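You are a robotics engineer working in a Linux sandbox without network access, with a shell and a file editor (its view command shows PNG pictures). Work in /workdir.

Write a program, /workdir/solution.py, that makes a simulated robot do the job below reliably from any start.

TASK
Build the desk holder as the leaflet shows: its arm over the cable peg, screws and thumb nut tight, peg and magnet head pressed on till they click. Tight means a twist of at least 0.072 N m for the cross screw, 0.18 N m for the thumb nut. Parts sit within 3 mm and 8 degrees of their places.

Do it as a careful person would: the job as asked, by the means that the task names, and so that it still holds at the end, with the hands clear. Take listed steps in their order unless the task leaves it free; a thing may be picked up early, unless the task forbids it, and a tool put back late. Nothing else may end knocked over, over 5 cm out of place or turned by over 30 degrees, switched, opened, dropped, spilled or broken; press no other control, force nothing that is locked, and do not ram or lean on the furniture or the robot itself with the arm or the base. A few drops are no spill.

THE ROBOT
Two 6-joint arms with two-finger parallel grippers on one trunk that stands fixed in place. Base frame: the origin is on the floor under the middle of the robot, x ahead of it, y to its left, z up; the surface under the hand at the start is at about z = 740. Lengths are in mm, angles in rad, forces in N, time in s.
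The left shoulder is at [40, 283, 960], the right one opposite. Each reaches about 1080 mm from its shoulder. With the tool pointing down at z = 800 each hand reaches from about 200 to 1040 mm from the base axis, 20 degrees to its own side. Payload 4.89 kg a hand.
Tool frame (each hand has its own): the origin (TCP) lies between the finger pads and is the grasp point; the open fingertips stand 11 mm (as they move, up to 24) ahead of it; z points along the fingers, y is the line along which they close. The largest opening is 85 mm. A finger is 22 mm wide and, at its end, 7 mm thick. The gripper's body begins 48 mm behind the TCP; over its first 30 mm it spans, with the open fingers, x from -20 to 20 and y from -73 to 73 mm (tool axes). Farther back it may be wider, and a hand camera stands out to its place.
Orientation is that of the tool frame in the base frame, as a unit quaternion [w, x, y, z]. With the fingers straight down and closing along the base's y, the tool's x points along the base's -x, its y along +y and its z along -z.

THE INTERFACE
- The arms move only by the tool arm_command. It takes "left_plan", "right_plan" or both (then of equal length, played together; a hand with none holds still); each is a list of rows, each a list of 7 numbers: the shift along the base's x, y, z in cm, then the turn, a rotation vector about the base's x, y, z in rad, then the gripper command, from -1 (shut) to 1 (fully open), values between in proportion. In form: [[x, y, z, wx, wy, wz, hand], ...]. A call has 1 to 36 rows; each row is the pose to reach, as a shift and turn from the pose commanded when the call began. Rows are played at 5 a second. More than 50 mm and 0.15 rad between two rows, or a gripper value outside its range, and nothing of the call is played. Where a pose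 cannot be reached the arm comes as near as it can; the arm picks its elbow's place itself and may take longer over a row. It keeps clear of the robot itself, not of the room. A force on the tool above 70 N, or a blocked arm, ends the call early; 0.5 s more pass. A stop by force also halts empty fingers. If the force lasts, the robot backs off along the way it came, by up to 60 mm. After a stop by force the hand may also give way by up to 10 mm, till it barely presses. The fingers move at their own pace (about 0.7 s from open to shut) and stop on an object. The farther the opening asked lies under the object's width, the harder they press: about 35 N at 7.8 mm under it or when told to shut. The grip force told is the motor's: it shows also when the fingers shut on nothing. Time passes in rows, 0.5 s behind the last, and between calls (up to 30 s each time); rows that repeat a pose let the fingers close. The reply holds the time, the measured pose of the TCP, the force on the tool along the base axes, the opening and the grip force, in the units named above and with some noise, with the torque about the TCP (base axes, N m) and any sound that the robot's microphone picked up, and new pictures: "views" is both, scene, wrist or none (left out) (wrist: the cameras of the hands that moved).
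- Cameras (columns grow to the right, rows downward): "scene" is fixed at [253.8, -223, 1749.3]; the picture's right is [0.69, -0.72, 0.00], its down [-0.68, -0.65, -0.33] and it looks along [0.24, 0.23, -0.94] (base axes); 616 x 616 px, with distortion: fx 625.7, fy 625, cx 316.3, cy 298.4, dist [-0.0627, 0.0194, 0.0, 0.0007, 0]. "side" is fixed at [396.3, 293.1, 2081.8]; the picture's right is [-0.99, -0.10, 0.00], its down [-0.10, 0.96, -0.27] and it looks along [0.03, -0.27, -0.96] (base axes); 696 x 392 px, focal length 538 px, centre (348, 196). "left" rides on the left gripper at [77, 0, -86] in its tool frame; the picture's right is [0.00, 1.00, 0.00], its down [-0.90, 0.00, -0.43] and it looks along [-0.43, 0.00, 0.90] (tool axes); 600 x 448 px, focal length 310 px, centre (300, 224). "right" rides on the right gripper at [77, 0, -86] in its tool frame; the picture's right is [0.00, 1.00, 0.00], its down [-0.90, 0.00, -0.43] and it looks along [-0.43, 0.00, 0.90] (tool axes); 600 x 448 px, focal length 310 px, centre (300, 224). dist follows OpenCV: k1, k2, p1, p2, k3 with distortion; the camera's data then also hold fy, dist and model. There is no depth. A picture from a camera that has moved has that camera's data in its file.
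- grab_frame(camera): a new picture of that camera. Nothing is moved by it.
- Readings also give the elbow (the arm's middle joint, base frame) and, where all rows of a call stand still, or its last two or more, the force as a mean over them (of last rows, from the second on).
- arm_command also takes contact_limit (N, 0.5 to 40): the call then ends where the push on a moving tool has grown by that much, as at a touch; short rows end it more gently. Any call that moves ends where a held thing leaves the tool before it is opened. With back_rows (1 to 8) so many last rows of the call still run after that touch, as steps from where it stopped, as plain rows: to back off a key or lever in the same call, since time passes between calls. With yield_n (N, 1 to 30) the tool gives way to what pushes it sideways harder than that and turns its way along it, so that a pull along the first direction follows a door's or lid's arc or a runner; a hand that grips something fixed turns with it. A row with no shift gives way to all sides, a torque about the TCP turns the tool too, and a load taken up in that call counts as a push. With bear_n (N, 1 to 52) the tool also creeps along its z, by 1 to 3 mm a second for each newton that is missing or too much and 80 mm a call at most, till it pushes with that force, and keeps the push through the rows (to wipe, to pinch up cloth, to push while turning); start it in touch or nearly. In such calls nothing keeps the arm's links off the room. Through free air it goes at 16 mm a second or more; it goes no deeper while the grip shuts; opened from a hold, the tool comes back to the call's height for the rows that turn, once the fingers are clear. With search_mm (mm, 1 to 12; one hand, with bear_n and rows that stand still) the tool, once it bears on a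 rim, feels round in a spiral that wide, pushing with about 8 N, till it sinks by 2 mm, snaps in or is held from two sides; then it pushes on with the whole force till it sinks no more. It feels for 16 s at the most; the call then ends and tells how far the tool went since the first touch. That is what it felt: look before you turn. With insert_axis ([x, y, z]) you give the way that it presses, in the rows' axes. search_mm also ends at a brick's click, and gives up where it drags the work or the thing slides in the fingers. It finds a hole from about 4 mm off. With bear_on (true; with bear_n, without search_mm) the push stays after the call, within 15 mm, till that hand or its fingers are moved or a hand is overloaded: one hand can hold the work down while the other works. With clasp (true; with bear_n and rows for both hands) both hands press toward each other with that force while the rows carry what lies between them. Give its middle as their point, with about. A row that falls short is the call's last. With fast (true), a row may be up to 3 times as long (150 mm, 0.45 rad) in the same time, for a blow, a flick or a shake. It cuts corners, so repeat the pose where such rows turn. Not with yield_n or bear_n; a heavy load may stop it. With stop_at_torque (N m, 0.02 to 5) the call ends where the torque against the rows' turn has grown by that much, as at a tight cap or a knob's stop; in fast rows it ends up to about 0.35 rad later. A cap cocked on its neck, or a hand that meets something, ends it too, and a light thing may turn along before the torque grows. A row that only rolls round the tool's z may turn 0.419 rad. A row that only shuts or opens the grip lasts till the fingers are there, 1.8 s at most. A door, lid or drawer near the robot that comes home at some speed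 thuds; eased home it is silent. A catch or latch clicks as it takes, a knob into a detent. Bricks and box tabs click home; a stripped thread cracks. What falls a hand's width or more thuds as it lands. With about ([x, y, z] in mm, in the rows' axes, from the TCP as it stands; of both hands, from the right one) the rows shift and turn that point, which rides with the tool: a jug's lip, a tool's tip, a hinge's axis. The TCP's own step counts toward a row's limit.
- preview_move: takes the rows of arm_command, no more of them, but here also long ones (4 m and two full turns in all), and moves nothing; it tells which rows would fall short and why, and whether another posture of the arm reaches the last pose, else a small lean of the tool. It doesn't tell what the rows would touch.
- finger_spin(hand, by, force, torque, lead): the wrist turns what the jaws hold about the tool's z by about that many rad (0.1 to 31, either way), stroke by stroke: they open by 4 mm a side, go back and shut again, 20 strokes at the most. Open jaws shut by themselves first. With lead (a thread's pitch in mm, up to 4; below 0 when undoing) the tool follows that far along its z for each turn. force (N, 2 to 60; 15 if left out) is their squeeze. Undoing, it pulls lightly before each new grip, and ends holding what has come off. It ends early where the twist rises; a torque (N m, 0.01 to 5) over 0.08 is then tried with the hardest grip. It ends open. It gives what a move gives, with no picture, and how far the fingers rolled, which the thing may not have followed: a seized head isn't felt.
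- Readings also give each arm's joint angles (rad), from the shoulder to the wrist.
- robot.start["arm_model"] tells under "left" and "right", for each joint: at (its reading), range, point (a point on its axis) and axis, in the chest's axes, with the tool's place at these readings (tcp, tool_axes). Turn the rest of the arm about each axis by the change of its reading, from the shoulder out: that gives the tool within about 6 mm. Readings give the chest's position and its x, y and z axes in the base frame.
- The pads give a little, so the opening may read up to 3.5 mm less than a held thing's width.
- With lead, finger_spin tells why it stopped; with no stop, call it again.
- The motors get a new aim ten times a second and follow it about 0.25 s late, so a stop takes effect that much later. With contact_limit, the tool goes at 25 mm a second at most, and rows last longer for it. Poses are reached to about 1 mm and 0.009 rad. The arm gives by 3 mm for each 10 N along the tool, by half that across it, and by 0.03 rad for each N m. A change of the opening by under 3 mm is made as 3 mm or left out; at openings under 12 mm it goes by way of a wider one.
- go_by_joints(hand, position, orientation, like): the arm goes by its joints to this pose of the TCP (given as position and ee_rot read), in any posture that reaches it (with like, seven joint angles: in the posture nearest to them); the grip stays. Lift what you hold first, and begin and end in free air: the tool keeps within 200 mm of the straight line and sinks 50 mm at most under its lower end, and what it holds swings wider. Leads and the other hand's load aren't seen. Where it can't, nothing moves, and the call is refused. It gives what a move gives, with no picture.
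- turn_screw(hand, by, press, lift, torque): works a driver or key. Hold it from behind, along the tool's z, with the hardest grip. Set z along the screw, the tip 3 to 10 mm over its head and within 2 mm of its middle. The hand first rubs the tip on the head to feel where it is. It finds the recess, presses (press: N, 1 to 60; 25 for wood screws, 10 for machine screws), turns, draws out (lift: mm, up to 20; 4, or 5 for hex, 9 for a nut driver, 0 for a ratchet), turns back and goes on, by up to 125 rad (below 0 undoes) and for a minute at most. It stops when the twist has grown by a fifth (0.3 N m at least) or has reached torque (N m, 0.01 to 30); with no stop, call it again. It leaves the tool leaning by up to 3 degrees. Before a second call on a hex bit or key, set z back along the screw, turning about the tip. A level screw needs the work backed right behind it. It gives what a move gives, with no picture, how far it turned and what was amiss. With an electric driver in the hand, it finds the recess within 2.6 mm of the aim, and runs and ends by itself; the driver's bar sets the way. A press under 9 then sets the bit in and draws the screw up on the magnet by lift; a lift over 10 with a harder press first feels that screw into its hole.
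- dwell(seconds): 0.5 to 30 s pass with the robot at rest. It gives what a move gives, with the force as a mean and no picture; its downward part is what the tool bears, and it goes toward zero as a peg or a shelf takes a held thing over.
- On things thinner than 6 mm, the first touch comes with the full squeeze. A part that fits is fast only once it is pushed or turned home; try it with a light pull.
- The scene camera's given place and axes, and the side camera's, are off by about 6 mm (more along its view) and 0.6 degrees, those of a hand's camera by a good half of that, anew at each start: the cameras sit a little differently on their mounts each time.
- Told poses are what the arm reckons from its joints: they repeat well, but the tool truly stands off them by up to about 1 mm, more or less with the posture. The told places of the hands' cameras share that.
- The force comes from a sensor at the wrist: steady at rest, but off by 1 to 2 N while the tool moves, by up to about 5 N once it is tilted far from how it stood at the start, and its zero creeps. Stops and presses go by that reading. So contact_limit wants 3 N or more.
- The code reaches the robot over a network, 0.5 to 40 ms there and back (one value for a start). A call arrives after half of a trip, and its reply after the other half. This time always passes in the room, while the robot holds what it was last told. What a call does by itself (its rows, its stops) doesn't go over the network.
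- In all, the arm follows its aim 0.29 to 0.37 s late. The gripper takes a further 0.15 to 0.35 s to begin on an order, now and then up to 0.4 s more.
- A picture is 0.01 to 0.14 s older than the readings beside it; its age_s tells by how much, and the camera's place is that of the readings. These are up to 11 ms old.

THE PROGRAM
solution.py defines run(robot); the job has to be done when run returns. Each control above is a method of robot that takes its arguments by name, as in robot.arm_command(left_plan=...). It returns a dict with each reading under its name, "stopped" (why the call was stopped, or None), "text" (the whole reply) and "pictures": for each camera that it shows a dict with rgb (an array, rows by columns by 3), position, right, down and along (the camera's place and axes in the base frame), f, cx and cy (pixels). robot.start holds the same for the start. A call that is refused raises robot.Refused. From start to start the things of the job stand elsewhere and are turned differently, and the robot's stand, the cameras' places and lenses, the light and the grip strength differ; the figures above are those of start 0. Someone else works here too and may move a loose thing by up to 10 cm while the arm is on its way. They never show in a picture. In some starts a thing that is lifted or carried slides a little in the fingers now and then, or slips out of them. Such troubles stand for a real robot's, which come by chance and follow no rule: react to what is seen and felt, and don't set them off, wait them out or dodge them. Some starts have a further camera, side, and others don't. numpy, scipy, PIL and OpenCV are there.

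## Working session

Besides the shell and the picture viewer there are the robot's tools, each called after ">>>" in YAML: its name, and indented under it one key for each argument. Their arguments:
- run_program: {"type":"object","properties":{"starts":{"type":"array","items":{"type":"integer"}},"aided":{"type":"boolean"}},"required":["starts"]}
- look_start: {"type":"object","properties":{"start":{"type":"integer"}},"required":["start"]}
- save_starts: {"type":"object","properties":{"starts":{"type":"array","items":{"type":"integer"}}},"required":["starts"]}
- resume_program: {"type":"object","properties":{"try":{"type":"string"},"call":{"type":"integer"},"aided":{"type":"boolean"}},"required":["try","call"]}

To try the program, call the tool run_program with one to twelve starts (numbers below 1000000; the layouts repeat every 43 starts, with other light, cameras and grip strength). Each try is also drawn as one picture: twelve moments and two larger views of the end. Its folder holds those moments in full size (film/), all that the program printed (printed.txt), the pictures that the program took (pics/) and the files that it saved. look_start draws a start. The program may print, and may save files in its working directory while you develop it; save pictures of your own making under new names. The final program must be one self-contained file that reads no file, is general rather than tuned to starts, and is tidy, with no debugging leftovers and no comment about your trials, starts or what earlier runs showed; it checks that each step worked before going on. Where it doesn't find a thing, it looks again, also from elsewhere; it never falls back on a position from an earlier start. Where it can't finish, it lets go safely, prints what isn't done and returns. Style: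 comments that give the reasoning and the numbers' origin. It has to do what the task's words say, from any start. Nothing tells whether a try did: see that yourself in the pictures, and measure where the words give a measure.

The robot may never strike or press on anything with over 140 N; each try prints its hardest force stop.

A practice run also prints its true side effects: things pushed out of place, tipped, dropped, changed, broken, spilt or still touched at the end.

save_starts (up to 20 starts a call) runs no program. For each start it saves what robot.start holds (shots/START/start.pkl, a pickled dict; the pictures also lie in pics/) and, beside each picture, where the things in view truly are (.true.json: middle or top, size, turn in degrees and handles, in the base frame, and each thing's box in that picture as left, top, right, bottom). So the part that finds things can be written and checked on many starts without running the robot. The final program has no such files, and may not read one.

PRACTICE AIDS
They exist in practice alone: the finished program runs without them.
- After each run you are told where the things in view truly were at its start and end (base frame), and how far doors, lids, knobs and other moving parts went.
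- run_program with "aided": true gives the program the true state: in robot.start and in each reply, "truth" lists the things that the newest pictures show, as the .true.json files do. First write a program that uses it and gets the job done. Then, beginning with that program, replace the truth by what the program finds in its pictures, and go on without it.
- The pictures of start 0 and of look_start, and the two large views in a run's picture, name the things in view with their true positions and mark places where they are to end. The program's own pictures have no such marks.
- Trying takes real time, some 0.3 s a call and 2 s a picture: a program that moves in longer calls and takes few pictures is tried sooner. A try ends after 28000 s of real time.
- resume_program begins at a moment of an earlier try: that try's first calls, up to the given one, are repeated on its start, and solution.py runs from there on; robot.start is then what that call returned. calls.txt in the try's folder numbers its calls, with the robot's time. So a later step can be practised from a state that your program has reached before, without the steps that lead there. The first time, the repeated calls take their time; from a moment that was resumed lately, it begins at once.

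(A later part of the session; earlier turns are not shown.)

```bash
cd /workdir; cut -c1-260 $(ls -d runs/* | tail -1)/log.txt | head -90
```

```text
    0 ===== finding the parts #0 cpu 0
   19 calibrate [] -> None ('right', 33, array([534.88, -30.08, 752.28]), array([ 0.81, -5.54, -5.86]))
   29 candidates [column [v6 v7 v8 v9] [[142.  90.   4.] [163.  45.  -8.] [148. 141.   4.] [ -26. -390.   -8.]]] -> [fit(133.3 94.0 0.0 t0.0 y3.1) s0.71 m660] 
   29 candidates [foot cover [v6 v7 v8 v9] [[-164.  -27.   -2.] [-155.  -72.   10.] [-143.  -45.   10.] [-176.  -54.   -2.]]] -> [fit(-157.9 -48.2 0.0 t0.0 y13.7) s0.77 m353] 
   29 candidates [magnet head [v6 v7 v8 v9] [[ -65. -306.   10.] [-161.   54.   -2.] [ -53. -342.   -2.] [-101. -318.   -2.]]] -> [fit(-67.6 -300.0 0.0 t0.0 y0.0) s0.63 m210 fit(-91.2 -327.2 18.8 t106.6 y-119.8) s0.28 m9 fit(-67.4 -320.4 12.2 t72.8 y-60.0) s0.
   29 candidates [cable peg [v6 v7 v8 v9] [[  97. -249.   10.] [ 22. 342.  -2.] [ 58. 336.  -2.] [ 112. -261.   10.]]] -> [fit(65.6 330.0 13.2 t146.7 y-120.2) s0.61 m18 fit(95.1 -247.9 25.5 t158.4 y160.1) s0.59 m108 fit(96.8 -248.5 30.9 t178.7 y-180.0) s0.57 m
   29 candidates [thumb nut [v6 v7 v8 v9] [[-155.   54.   10.] [-161.   72.   -2.] [ 154. -297.   10.] [ 157. -261.   10.]]] -> [fit(-155.0 55.0 0.0 t0.0 y19.6) s0.69 m112] 
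   29 survey [] -> None (298.8 -36.0 118.2 t27.0 y0.0)
   29 ===== pressing in the cable peg #28 cpu 13
   61 calibrate [] -> None ('left', 24, array([535.17, -29.59, 751.76]), array([ 2.04, -0.68,  4.07]))
   64 views_of [] -> [v10 v15] 
   64 inspect [cable peg] -> None 
   78 views_of [] -> [v16 v17] 
   78 inspect [cable peg] -> fit(95.9 -248.5 0.0 t0.0 y-0.0) s0.60 m267 
   78 plan [cable peg] -> plan right pick[96 -248 33 lean 0 0 spin -30] put[12 0 37 lean 0 0 spin -30] open34 grip(0, 0, 15)/7 final=1 
   87    home_in err [ 0.18 -0.22  0.57] [ 0.57 -0.17 -1.26]
   90 pick [cable peg] -> None v18 (96.1 -248.7 0.0 t0.0 y-30.0) w19.5
   95 check_hold v19 d [-0.39 -0.15 -0.01] [-0.05 -0.01 -0.  ] fit(12.4 0.4 23.2 t0.0 y-30.1) s0.44 m91
   95 track_base [[v19]] -> fit(40.4 0.1 0.0 t0.0 y-0.0) s0.83 m490 
   97    home_in err [0.14 0.07 0.94] [-0.6  -0.2  -1.47]
   99    #67 arm_comma {'contact_limit': 4} p [547.3, -30.1, 794.2] F [-0.3, -0.5, 0.8] T 0.02 w 19.5 ["stopped in row 4 (right hand): the force on the tool changed by as much as was asked; the commanded pose now lies on the row's line, as far along as the too
  100    #68 arm_comma {'bear_n': 4} p [547.3, -30.0, 793.7] F [-1.0, -0.9, 3.6] T 0.01 w 19.5 []
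  100 lower [] -> 4.54 
  106    #69 arm_comma {'bear_n': 9, 'search_mm': 4} p [546.7, -31.2, 792.4] F [-0.1, 0.2, 0.7] T 0.0 w 19.5 ['the right tool went since the first touch: [-0.7, -1.2, -0.7]', 'stopped in row 3 (right hand): it sank and bears again, or is held from two sides; t
  108    #70 arm_comma {'contact_limit': 4} p [546.7, -31.1, 792.4] F [0.1, 0.2, 0.6] T 0.0 w 19.5 ["stopped in row 3 (right hand): the force on the tool changed by as much as was asked; the commanded pose now lies on the row's line, as far along as the tool g
  109    #71 arm_comma {'bear_n': 4} p [546.7, -31.1, 792.4] F [-0.3, -0.3, 3.2] T 0.0 w 19.5 []
  109 lower [] -> 3.24 
  115    #72 arm_comma {'bear_n': 9, 'search_mm': 4} p [546.4, -31.4, 791.6] F [0.5, 0.3, 0.8] T 0.02 w 19.5 ['the right tool went since the first touch: [-0.3, -0.3, -0.8]', 'stopped in row 3 (right hand): it sank and bears again, or is held from two sides; t
  116    #73 arm_comma {'contact_limit': 4} p [546.4, -31.4, 791.6] F [0.5, 0.1, 0.5] T 0.02 w 19.5 ["stopped in row 4 (right hand): the force on the tool changed by as much as was asked; the commanded pose now lies on the row's line, as far along as the tool 
  118    #74 arm_comma {'bear_n': 4} p [546.4, -31.4, 791.6] F [-0.1, -0.2, 3.1] T 0.02 w 19.5 []
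  118 lower [] -> 2.45 
  120 check_hold v20 d [-0.06 -0.02  0.01] [-0.05 -0.01 -0.  ] fit(12.4 -0.3 21.8 t0.0 y-30.0) s0.47 m104
  120 track_base [[v20]] -> fit(40.5 -0.2 0.0 t0.0 y0.2) s0.84 m494 
  122    home_in err [-0.08 -0.08 -0.27] [ 0.1  -0.8   5.36]
  124    #79 arm_comma {'contact_limit': 4} p [547.1, -30.4, 793.1] F [0.5, 0.0, 0.8] T 0.01 w 19.5 ["stopped in row 6 (right hand): the force on the tool changed by as much as was asked; the commanded pose now lies on the row's line, as far along as the tool 
  126    #80 arm_comma {'bear_n': 4} p [547.1, -30.4, 793.1] F [0.0, -0.4, 3.0] T 0.02 w 19.5 []
  126 lower [] -> 3.93 
  131    #81 arm_comma {'bear_n': 9, 'search_mm': 4} p [546.5, -31.1, 792.4] F [0.9, 0.0, 1.5] T 0.0 w 19.5 ['the right tool went since the first touch: [-0.6, -0.6, -0.6]', 'stopped in row 3 (right hand): it sank and bears again, or is held from two sides; th
  132    #82 arm_comma {'contact_limit': 4} p [546.5, -31.1, 792.4] F [0.7, -0.4, 1.2] T 0.0 w 19.5 ["stopped in row 3 (right hand): the force on the tool changed by as much as was asked; the commanded pose now lies on the row's line, as far along as the tool 
  134    #83 arm_comma {'bear_n': 4} p [546.5, -31.1, 792.4] F [0.2, -0.7, 3.9] T 0.0 w 19.5 []
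  134 lower [] -> 3.24 
  135 check_hold v21 d [-0.07 -0.03 -0.  ] [-0.05  0.   -0.  ] fit(12.0 -0.6 21.5 t0.3 y-29.6) s0.45 m94
  135 track_base [[v21]] -> fit(40.4 -0.3 0.0 t0.0 y0.2) s0.84 m492 
  138    home_in err [-0.33 -0.55  0.23] [0.49 5.09 3.68]
  140    #88 arm_comma {'contact_limit': 4} p [547.3, -30.5, 793.3] F [0.2, 0.9, -0.2] T 0.02 w 19.5 ["stopped in row 6 (right hand): the force on the tool changed by as much as was asked; the commanded pose now lies on the row's line, as far along as the tool
  141    #89 arm_comma {'bear_n': 4} p [547.3, -30.5, 793.4] F [-1.1, 0.2, 4.6] T 0.01 w 19.5 []
  141 lower [] -> 4.23 
  147    #90 arm_comma {'bear_n': 9, 'search_mm': 4} p [546.7, -31.2, 792.3] F [0.0, 0.1, 1.3] T 0.0 w 19.5 ['the right tool went since the first touch: [-0.5, -0.6, -1.0]', 'stopped in row 3 (right hand): it sank and bears again, or is held from two sides; th
  148    #91 arm_comma {'contact_limit': 4} p [546.7, -31.2, 792.3] F [0.4, 0.0, 0.6] T 0.0 w 19.5 ["stopped in row 3 (right hand): the force on the tool changed by as much as was asked; the commanded pose now lies on the row's line, as far along as the tool g
  150    #92 arm_comma {'bear_n': 4} p [546.7, -31.2, 792.3] F [-0.1, -0.3, 3.3] T 0.0 w 19.5 []
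  150 lower [] -> 3.13 
  156    #93 arm_comma {'bear_n': 9, 'search_mm': 4} p [546.5, -31.9, 791.7] F [1.6, 0.9, 0.9] T 0.02 w 19.5 ['the right tool went since the first touch: [-0.3, -0.7, -0.6]', 'stopped in row 3 (right hand): it sank and bears again, or is held from two sides; t
  157    #94 arm_comma {'contact_limit': 4} p [546.5, -31.8, 791.7] F [0.8, 0.3, 0.9] T 0.03 w 19.5 ["stopped in row 4 (right hand): the force on the tool changed by as much as was asked; the commanded pose now lies on the row's line, as far along as the tool 
  159    #95 arm_comma {'bear_n': 4} p [546.6, -31.8, 791.7] F [-0.1, -0.4, 5.5] T 0.02 w 19.5 []
  159 lower [] -> 2.55 
  160 check_hold v22 d [ 0.02 -0.    0.01] [-0.04  0.   -0.  ] fit(12.2 -0.8 21.4 t0.3 y-29.9) s0.46 m97
  160 track_base [[v22]] -> fit(40.2 -0.2 0.0 t0.0 y0.1) s0.83 m488 
  163    home_in err [ 0.18 -0.49  0.03] [ 1.   -3.53 -2.13]
  164    #100 arm_comma {'contact_limit': 4} p [547.3, -30.5, 793.8] F [-0.2, -0.5, 0.1] T 0.01 w 19.5 ["stopped in row 4 (right hand): the force on the tool changed by as much as was asked; the commanded pose now lies on the row's line, as far along as the to
  166    #101 arm_comma {'bear_n': 4} p [547.3, -30.4, 793.4] F [-0.5, -0.8, 2.7] T 0.02 w 19.5 []
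  166 lower [] -> 4.23 
  173    #102 arm_comma {'bear_n': 9, 'search_mm': 4} p [546.8, -31.0, 792.1] F [-0.1, -0.4, 0.3] T 0.0 w 19.5 ['the right tool went since the first touch: [-0.4, -0.6, -0.9]', 'stopped in row 3 (right hand): it sank and bears again, or is held from two sides;
  174    #103 arm_comma {'contact_limit': 4} p [546.8, -31.0, 792.1] F [-0.2, -0.3, 0.4] T 0.01 w 19.5 ["stopped in row 3 (right hand): the force on the tool changed by as much as was asked; the commanded pose now lies on the row's line, as far along as the to
  176    #104 arm_comma {'bear_n': 4} p [546.8, -31.0, 792.1] F [-0.7, -0.8, 2.8] T 0.01 w 19.5 []
  176 lower [] -> 2.93 
  182    #105 arm_comma {'bear_n': 9, 'search_mm': 4} p [546.3, -31.5, 791.6] F [1.7, 0.8, 0.6] T 0.01 w 19.5 ['the right tool went since the first touch: [-0.4, -0.6, -0.5]', 'stopped in row 3 (right hand): it sank and bears again, or is held from two sides; 
  183    #106 arm_comma {'contact_limit': 4} p [546.3, -31.4, 791.6] F [0.7, 0.4, 0.5] T 0.0 w 19.5 ["stopped in row 4 (right hand): the force on the tool changed by as much as was asked; the commanded pose now lies on the row's line, as far along as the tool 
  185    #107 arm_comma {'bear_n': 4} p [546.4, -31.4, 791.6] F [0.3, -0.2, 2.8] T 0.0 w 19.5 []
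  185 lower [] -> 2.44 
  190 check_hold v23 d [ 0.08 -0.03  0.03] [-0.03 -0.01 -0.  ] fit(-79.8 10.1 16.4 t2.2 y-29.8) s0.44 m88
  194    #113 arm_comma {'contact_limit': 4} p [454.6, -20.6, 785.4] F [0.6, 0.2, 0.6] T 0.01 w 19.5 ["stopped in row 6 (right hand): the force on the tool changed by as much as was asked; the commanded pose now lies on the row's line, as far along as the tool
  195    #114 arm_comma {'bear_n': 4} p [454.6, -20.5, 785.4] F [0.4, -0.2, 2.9] T 0.01 w 19.5 []
  195 lower [] -> 0.09 
  199 set_down [(-79.7 10.3 0.1 t2.1 y-29.9)] -> None 
  199 let_go [] -> None 
  207 views_of [] -> [v24 v25] 
  207 inspect [cable peg] -> fit(-79.6 10.8 0.0 t0.0 y-0.0) s0.63 m286 
  207 plan [cable peg] -> plan right pick[-80 11 33 lean 0 0 spin 60] put[12 -0 37 lean 0 0 spin 60] open34 grip(0, 0, 15)/7 final=1 
  215    home_in err [ 0.17 -0.71  0.57] [ 0.06  1.08 -1.9 ]
  219 pick [cable peg] -> None v26 (-79.6 10.9 0.0 t0.0 y60.0) w19.5
  221 check_hold v27 d [-0.36  0.15 -0.  ] [ 0.04  0.08 -0.  ] fit(12.7 -0.1 23.7 t0.0 y60.3) s0.46 m98
  221 track_base [[v27]] -> fit(40.5 0.4 0.0 t0.0 y0.2) s0.83 m532 
  224    home_in err [ 0.22 -0.49  0.5 ] [-0.45 -0.57  1.31]
  225    #136 arm_comma {'contact_limit': 4} p [546.8, -30.9, 794.9] F [-0.4, 0.1, 0.8] T 0.01 w 19.5 ["stopped in row 4 (right hand): the force on the tool changed by as much as was asked; the commanded pose now lies on the row's line, as far along as the too
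  226    #137 arm_comma {'bear_n': 4} p [546.9, -30.8, 794.1] F [-0.3, -0.5, 3.1] T 0.01 w 19.5 []
  226 lower [] -> 4.60 
  234    #138 arm_comma {'bear_n': 9, 'search_mm': 4} p [546.3, -29.7, 791.8] F [-0.1, 0.7, 0.5] T 0.02 w 19.5 ['the right tool went since the first touch: [-0.5, 1.3, -1.2]', 'stopped in row 3 (right hand): it sank and bears again, or is held from two sides; 
  235    #139 arm_comma {'contact_limit': 4} p [546.3, -29.7, 791.8] F [0.3, 0.1, 0.1] T 0.01 w 19.5 ["stopped in row 4 (right hand): the force on the tool changed by as much as was asked; the commanded pose now lies on the row's line, as far along as the tool
  236    #140 arm_comma {'bear_n': 4} p [546.3, -29.7, 791.8] F [-0.8, -1.0, 4.9] T 0.01 w 19.5 []
  236 lower [] -> 2.30 
```

```bash
cd /workdir && wc -l src/*.py && cat src/a_geometry.py src/b_things.py
```

```text
  209 src/a_geometry.py
  126 src/b_things.py
  369 src/c_vision.py
  158 src/d_hand.py
  339 src/e_bench.py
  291 src/f_job.py
 1492 total
"""Builds the desk holder with the two arms, guided by the hand cameras and by touch.

Lengths are in mm.  Unless said otherwise, poses (4 x 4 matrices) are in the pallet's frame: origin in the
middle of the mat, x away from the robot, y to its left, z up.  The sizes of the parts, the pallet and the
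gripper are those of the task's text or were measured in hand-camera pictures.
"""
import copy
import heapq
import itertools
from dataclasses import dataclass, field, replace
from functools import lru_cache

import cv2
import numpy as np
from scipy.optimize import least_squares
from scipy.spatial.transform import Rotation

X, Y, Z = np.eye(3)
inv = np.linalg.inv
norm = np.linalg.norm


class GiveUp(Exception):
    """The job cannot be finished."""


class Retry(Exception):
    """This attempt at a step failed; the step starts over with a new look."""


# ---------------------------------------------------------------- geometry

def shift(x, y=None, z=None):
    """The pose of a shift by a vector or by three numbers."""
    pose = np.eye(4)
    pose[:3, 3] = x if y is None else (x, y, z)
    return pose


def screw_motion(six):
    """The pose of a shift (first three numbers) and a rotation vector (last three)."""
    pose = shift(six[:3])
    pose[:3, :3] = cv2.Rodrigues(np.array(six[3:], float))[0]
    return pose


def turn(axis, degrees):
    return screw_motion(np.r_[0, 0, 0, np.radians(degrees) * np.asarray(axis)])


def turned_about(point, six):
    """Like screw_motion, with the rotation about the given point."""
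    return shift(point) @ screw_motion(six) @ shift(-point)


def rotation_vector(pose):
    return Rotation.from_matrix(pose[:3, :3]).as_rotvec()


def apply(pose, points):
    return np.asarray(points, float) @ pose[:3, :3].T + pose[:3, 3]


def unit(vectors):
    return vectors / np.maximum(norm(vectors, axis=-1, keepdims=True), 1e-9)


def degrees_between(a, b):
    return np.degrees(np.arccos(np.clip(a @ b, -1, 1)))


def swing(a, b):
    """The shortest turn that takes the direction a to b."""
    return turn(unit(np.cross(a, b)), degrees_between(a, b))


def raised(pose, height):
    return shift(0, 0, height) @ pose


def wrap(angle):
    return (angle + np.pi) % (2 * np.pi) - np.pi


def grid(xs, ys, zs):
    return np.stack(np.meshgrid(xs, ys, zs, indexing="ij"), -1).reshape(-1, 3).astype(float)


def circle(radius, z, x=0.0, y=0.0):
    """Edge samples of a level circle.  An edge sample is a point and the piece of edge that it stands for."""
    count = int(np.clip(3 * radius, 12, 48))
    angles = np.arange(count) * 2 * np.pi / count
    out = np.c_[np.cos(angles), np.sin(angles), np.zeros(count)]
    return np.c_[radius * out + (x, y, z), np.cross(Z, out) * 2 * np.pi * radius / count]


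def line(a, b):
    count = int(np.clip(norm(b - a) / 2.5, 2, 14))
    step = (b - a) / count
    return np.c_[a + np.outer(np.arange(count) + 0.5, step), np.tile(step, (count, 1))]


def rectangle(half_x, half_y, z, x=0.0):
    corners = np.array([(x + half_x * a, half_y * b, z) for a, b in ((1, 1), (-1, 1), (-1, -1), (1, -1))])
    return np.vstack([line(corners[i - 1], corners[i]) for i in range(4)])


class Solid:
    """A box, or a cylinder along its own z."""

    def __init__(self, is_round, middle, half):
        self.is_round, self.pose, self.half = is_round, shift(middle), np.array(half, float)
        a, b, c = self.half
        if is_round:
            self.rims = np.vstack([circle(a, -c), circle(a, c)])
        else:
            posts = [line(corner - c * Z, corner + c * Z) for corner in grid((-a, a), (-b, b), [0])]
            self.rims = np.vstack([rectangle(a, b, -c), rectangle(a, b, c)] + posts)

    def at(self, pose):
        moved = copy.copy(self)
        moved.pose = pose @ self.pose
        return moved

    def local(self, points):
        return (points - self.pose[:3, 3]) @ self.pose[:3, :3]

    def distance(self, points):
        """Signed distance of the points from the surface."""
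        q = self.local(points)
        if self.is_round:
            beyond = np.c_[np.hypot(q[:, 0], q[:, 1]), np.abs(q[:, 2])] - self.half[1:]
        else:
            beyond = np.abs(q) - self.half
        return norm(np.maximum(beyond, 0), axis=1) + np.minimum(beyond.max(1), 0)

    def entry(self, starts, ends, grow=0.0):
        """The share of the way from starts to ends at which each line enters the solid; inf if it misses."""
        start = self.local(np.atleast_2d(starts))
        way = self.local(ends) - start + 1e-9
        half = self.half + grow
        low, high = (-half - start) / way, (half - start) / way
        first, last = np.minimum(low, high).max(1), np.maximum(low, high).min(1)
        if self.is_round:
            a = (way[:, :2] ** 2).sum(1)
            b = (way[:, :2] * start[:, :2]).sum(1) / a
            square = b * b - ((start[:, :2] ** 2).sum(1) - half[0] ** 2) / a
            root = np.sqrt(np.maximum(square, 0))
            first, last = np.maximum(first, -b - root), np.minimum(last, -b + root)
        return np.where((first < last) & (last > 0), first, np.inf)

    def edges(self, eye):
        """Edge samples, with a cylinder's two outlines as seen from the eye."""
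        samples = [self.rims]
        radius, _, height = self.half
        x, y, _ = self.local(eye)
        if self.is_round and np.hypot(x, y) > radius:
            for side in (-1, 1):
                angle = np.arctan2(y, x) + side * np.arccos(radius / np.hypot(x, y))
                point = radius * np.array([np.cos(angle), np.sin(angle), 0])
                samples.append(line(point - height * Z, point + height * Z))
        samples = np.vstack(samples)
        return np.c_[apply(self.pose, samples[:, :3]), samples[:, 3:] @ self.pose[:3, :3].T]

    def skin(self, spacing):
        """Points all over the surface."""
        cube = grid(*[np.linspace(-1, 1, int(2 * h / spacing) + 2) for h in self.half])
        cube = cube[np.abs(cube).max(1) == 1]
        if self.is_round:
            cube[:, :2] = unit(cube[:, :2]) * np.abs(cube[:, :2]).max(1, keepdims=True)
        return apply(self.pose, cube * self.half)


def box(xs, ys, zs):
    ends = np.array([xs, ys, zs], float)
    return Solid(False, ends.mean(1), np.abs(ends[:, 1] - ends[:, 0]) / 2)


def rod(radius, z0, z1, x=0.0, y=0.0, rims=True):
    """An upright cylinder; without rims it is a stretch of a smooth body."""
    solid = Solid(True, (x, y, (z0 + z1) / 2), (radius, radius, (z1 - z0) / 2))
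    if not rims:
        solid.rims = solid.rims[:0]
    return solid


def distances(solids, points, far=30.0):
    """Each point's distance from the nearest solid, counted up to far."""
    middle = points.mean(0, keepdims=True)
    reach = norm(points - middle, axis=1).max() + far
    nearest = np.full(len(points), far)
    for solid in solids:
        if solid.distance(middle)[0] < reach:
            nearest = np.minimum(nearest, solid.distance(points))
    return nearest


def hidden(solids, points, eye, grow=0.0):
    """Which points lie behind a solid as seen from the eye."""
    behind = np.zeros(len(points), bool)
    rays = unit(points - eye)
    for solid in solids:
        middle = solid.pose[:3, 3] - eye
        near = middle @ middle - (rays @ middle) ** 2 < ((solid.half + grow) ** 2).sum()
        if near.any():
            behind[near] |= solid.entry(eye, points[near], grow) < 1
    return behind


# ---------------------------------------------------------------- the parts, the bench and the gripper

class Shape:
    """A kind of part.  Its frame has the origin at its foot, on the axis along which it is put in, and z up."""

    def __init__(self, solids, marks=(), colour="light", symmetry=0, rests=(), grips=(), showy=None, balance=None):
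        self.solids = solids
        self.marks = np.vstack([np.zeros((0, 6)), *marks])    # edges on its faces, such as holes
        self.colour = colour
        self.symmetry = symmetry        # it looks the same after so many degrees about z; 0: after any turn
        self.rests = rests              # the ways it can lie, apart from a turn about the vertical
        self.grips = grips
        low, high = np.percentile(np.vstack([s.skin(50) for s in solids]), (0, 100), axis=0)
        self.middle, self.size = (low + high) / 2, high - low
        self.showy = self.middle if showy is None else showy    # where its colour shows most
        self.balance = self.middle if balance is None else balance
        self.skin = np.vstack([s.skin(np.clip(self.size.max() / 8, 3, 7)) for s in solids])

    def at(self, pose):
        return [solid.at(pose) for solid in self.solids]

    def edges(self, pose, eye):
        """The edge samples that the part itself doesn't hide."""
        eye = apply(inv(pose), eye)
        samples = np.vstack([self.marks] + [solid.edges(eye) for solid in self.solids])
        samples = samples[~hidden(self.solids, samples[:, :3], eye, -0.15)]
        return apply(pose, samples[:, :3]), samples[:, 3:] @ pose[:3, :3].T


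@dataclass
class Grip:
    """A place where a part can be gripped."""
    point: tuple        # between the pads, in the part's frame
    width: float
    past: float         # how far the fingertips reach past the point
    cost: float = 0.0   # 0 for the best place
    flat: bool = False  # the jaws must close along the part's y; otherwise along any diameter


def tilts(*degrees):
    return [turn(Y, angle) for angle in degrees]


# Small round parts also come to rest leaning on the pallet's edge, at any angle.
ANY_TILT = tilts(*range(0, 181, 18))
ON_SIDES = [turn(X, 90), turn(X, -90)]

PEG = Shape([rod(4, 0, 7), rod(10, 7, 11), rod(6.3, 11, 15), rod(10, 15, 22.5), rod(8.5, 22.5, 24)],
            colour="orange", rests=ANY_TILT,
            grips=[Grip((0, 0, 15), 20, 7), Grip((0, 0, 18.5), 20, 4, 6)])
COLUMN = Shape([box((-12, 12), (-38, 38), (0, 5)), rod(9, 5, 105), box((-5.5, 5.5), (-5.5, 5.5), (105, 114)),
                rod(3, 114, 126)],
               [circle(2.8, z, 0, y) for y in (-29, 29) for z in (0, 5)], symmetry=180,
               rests=tilts(0, 92) + [turn(X, 106)], showy=(0, 0, 10), balance=(0, 0, 45),
               grips=[Grip((0, 0, 92), 18, 16), Grip((0, 0, 70), 18, 8, 4), Grip((0, 0, 45), 18, 8, 8)])
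SCREW = Shape([rod(2.5, 0, 10), rod(4.6, 10, 12.7), rod(3.8, 12.7, 14, rims=False)], [circle(3.8, 14), circle(2.6, 14)],
              rests=tilts(0, 80, 90, 180), grips=[Grip((0, 0, 12), 9.2, 3.5), Grip((0, 0, 12), 9.2, 2, 6)])
DRIVER = Shape([rod(1.5, 0, 4), rod(3, 4, 103, rims=False), rod(12, 104, 114), rod(10.7, 114, 127),
                rod(12, 127, 140, rims=False), rod(14.2, 140, 160, rims=False), rod(15, 160, 193, rims=False),
                rod(15, 193, 202)], colour="orange", rests=tilts(86), showy=(0, 0, 115), balance=(0, 0, 140),
               grips=[Grip((0, 0, 172), 29, 20), Grip((0, 0, 155), 29, 10, 5)])
COVER = Shape([box((-17.5, 17.5), (-43.5, 43.5), (0, 14))], [circle(9.5, 14), rectangle(15.5, 41.5, 0)], "blue", 180,
              rests=tilts(0, 18, 90, 162, 180) + [turn(X, 90)],
              grips=[Grip((0, y, 8), 35, 4, abs(y) / 5, True) for y in (0, -21, 21, -27, 27, -33, 33)])
ARM = Shape([box((-12, 12), (-12, 12), (0, 10)), box((-63, -12), (-10, 10), (0, 10)), rod(5, 10, 26, -53)],
            [rectangle(6, 6, 0), rectangle(6, 6, 10)], symmetry=360, rests=tilts(0, 194) + ON_SIDES,
            grips=[Grip((0, 0, 5), 24, 4, 0, True), Grip((-30, 0, 5), 20, 4, 12, True)])
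WASHER = Shape([rod(11, 0, 4)], [circle(3.3, 0), circle(3.3, 4)], rests=tilts(0, 18, 36, 54, 72, 90),
               grips=[Grip((0, 0, 2), 22, 2.5), Grip((0, 0, 2), 22, 0.8, 5)])
NUT = Shape([rod(8, 0, 4), rod(13.7, 4, 14)], [circle(3, 0), circle(3, 14)], "dark", rests=ANY_TILT,
            grips=[Grip((0, 0, 9), 27, 6), Grip((0, 0, 9), 27, 3, 6)])
HEAD = Shape([rod(9, 0, 9), rod(27.7, 9.3, 16.5), rod(26.5, 16.5, 17.5, rims=False)],
             [circle(5, 0), circle(4.3, 17.5), circle(15.8, 17.5)], "dark", rests=ANY_TILT,
             grips=[Grip((0, 0, 13), 55.5, 7), Grip((0, 0, 13), 55.5, 3.5, 6)])

# The base, in its own frame, and the places of the parts on it.
BASE = Shape([box((-48, 48), (-50, 50), (8, 9))],
             [circle(4.35, 9, -28), circle(2.5, 9, 25, -29), circle(2.5, 9, 25, 29)], "dark", 360)
BASE_IN_NEST = shift(40, 0, 0)

TABLE_Z = -12.0
PALLET = box((-160, 160), (-310, 310), (TABLE_Z, 0))
FLOORS = [PALLET, box((-200, 600), (-390, 1500), (-60, TABLE_Z))]
FIXTURES = [box((-28, 108), (-70, 70), (0, 9)),                                     # the base's nest
            rod(12.5, 0, 7, -100, -60), rod(20.5, 0, 9, 70, -230),                  # two empty rings
            rod(7, 0, 8, -40, -130), box((40, 110), (-138, -122), (0, 8)),          # rests of washer and arm
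            rod(4.5, 0, 22, -20, 120), rod(4.5, 0, 22, -20, 170),                   # the screws' tubes
            rod(16, 0, 70, 19.5, 255)]                                              # the driver's holder
ROOM = [box((60, 340), (365, 570), (TABLE_Z, 125)),                                 # rack of boxes
        box((265, 600), (-340, 1500), (730, 1100))]                                 # shelf

# The white labels on the mat: x and y of the middle and the width along y.
LABELS = np.array([(-124.8, -59.1, 55.5), (-66.2, -217.1, 55.5), (-63.3, -128.05, 39), (19.65, -128.25, 22.7),
                   (24.55, -226.85, 67), (-128.65, 158.15, 60.5), (-43.8, 143.45, 38.8), (41.05, 148.2, 38.8)])
LABEL_HEIGHT, LABEL_Z = 10.5, 0.3
PRINT = [box((x - 5.3, x + 5.3), (y - w / 2, y + w / 2), (-1, 0)) for x, y, w in LABELS]
PRINT.append(box((129, 147), (141, 255), (-1, 0)))


# The leaflet, from the middle of its lower edge: a card that leans back.
LEAFLET = box((0, 15), (-215, 215), (0, 300)).at(turn(Y, 27))


def finger_reach(opening):
    """How far the fingertips stand ahead of the TCP: they swing on links of 57 mm."""
    return np.sqrt(57.15 ** 2 - (opening / 2 - 5.2) ** 2) - 32.3


def gripper(opening):
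    """The gripper in the tool frame: its solids, each with the gap that it should keep from other things."""
    half, tip = opening / 2, finger_reach(opening)
    pieces = [(box((-20, 20), (-60 - 0.3 * half, 60 + 0.3 * half), (-103, -48)), 3), (rod(39, -320, -103), 6),
              (box((30, 101), (-17, 17), (-128, -82)), 6), (box((-57, -30), (-20, 20), (-120, -82)), 6)]
    for side in (-1, 1):
        pieces.append((box((-11, 11), (side * half, side * (half + 7.5)), (tip - 38, tip)), 0.7))
        pieces.append((box((-19, 19), (side * (half - 2), side * (half + 32)), (-48, tip - 37)), 2))
    return pieces


@lru_cache
def gripper_skin(opening):
    """Points all over the gripper, and the gap that each should keep."""
    skins = [(solid.skin(3 + 1.3 * gap), gap) for solid, gap in gripper(opening)]
    return np.vstack([skin for skin, _ in skins]), np.concatenate([np.full(len(skin), gap) for skin, gap in skins])
```

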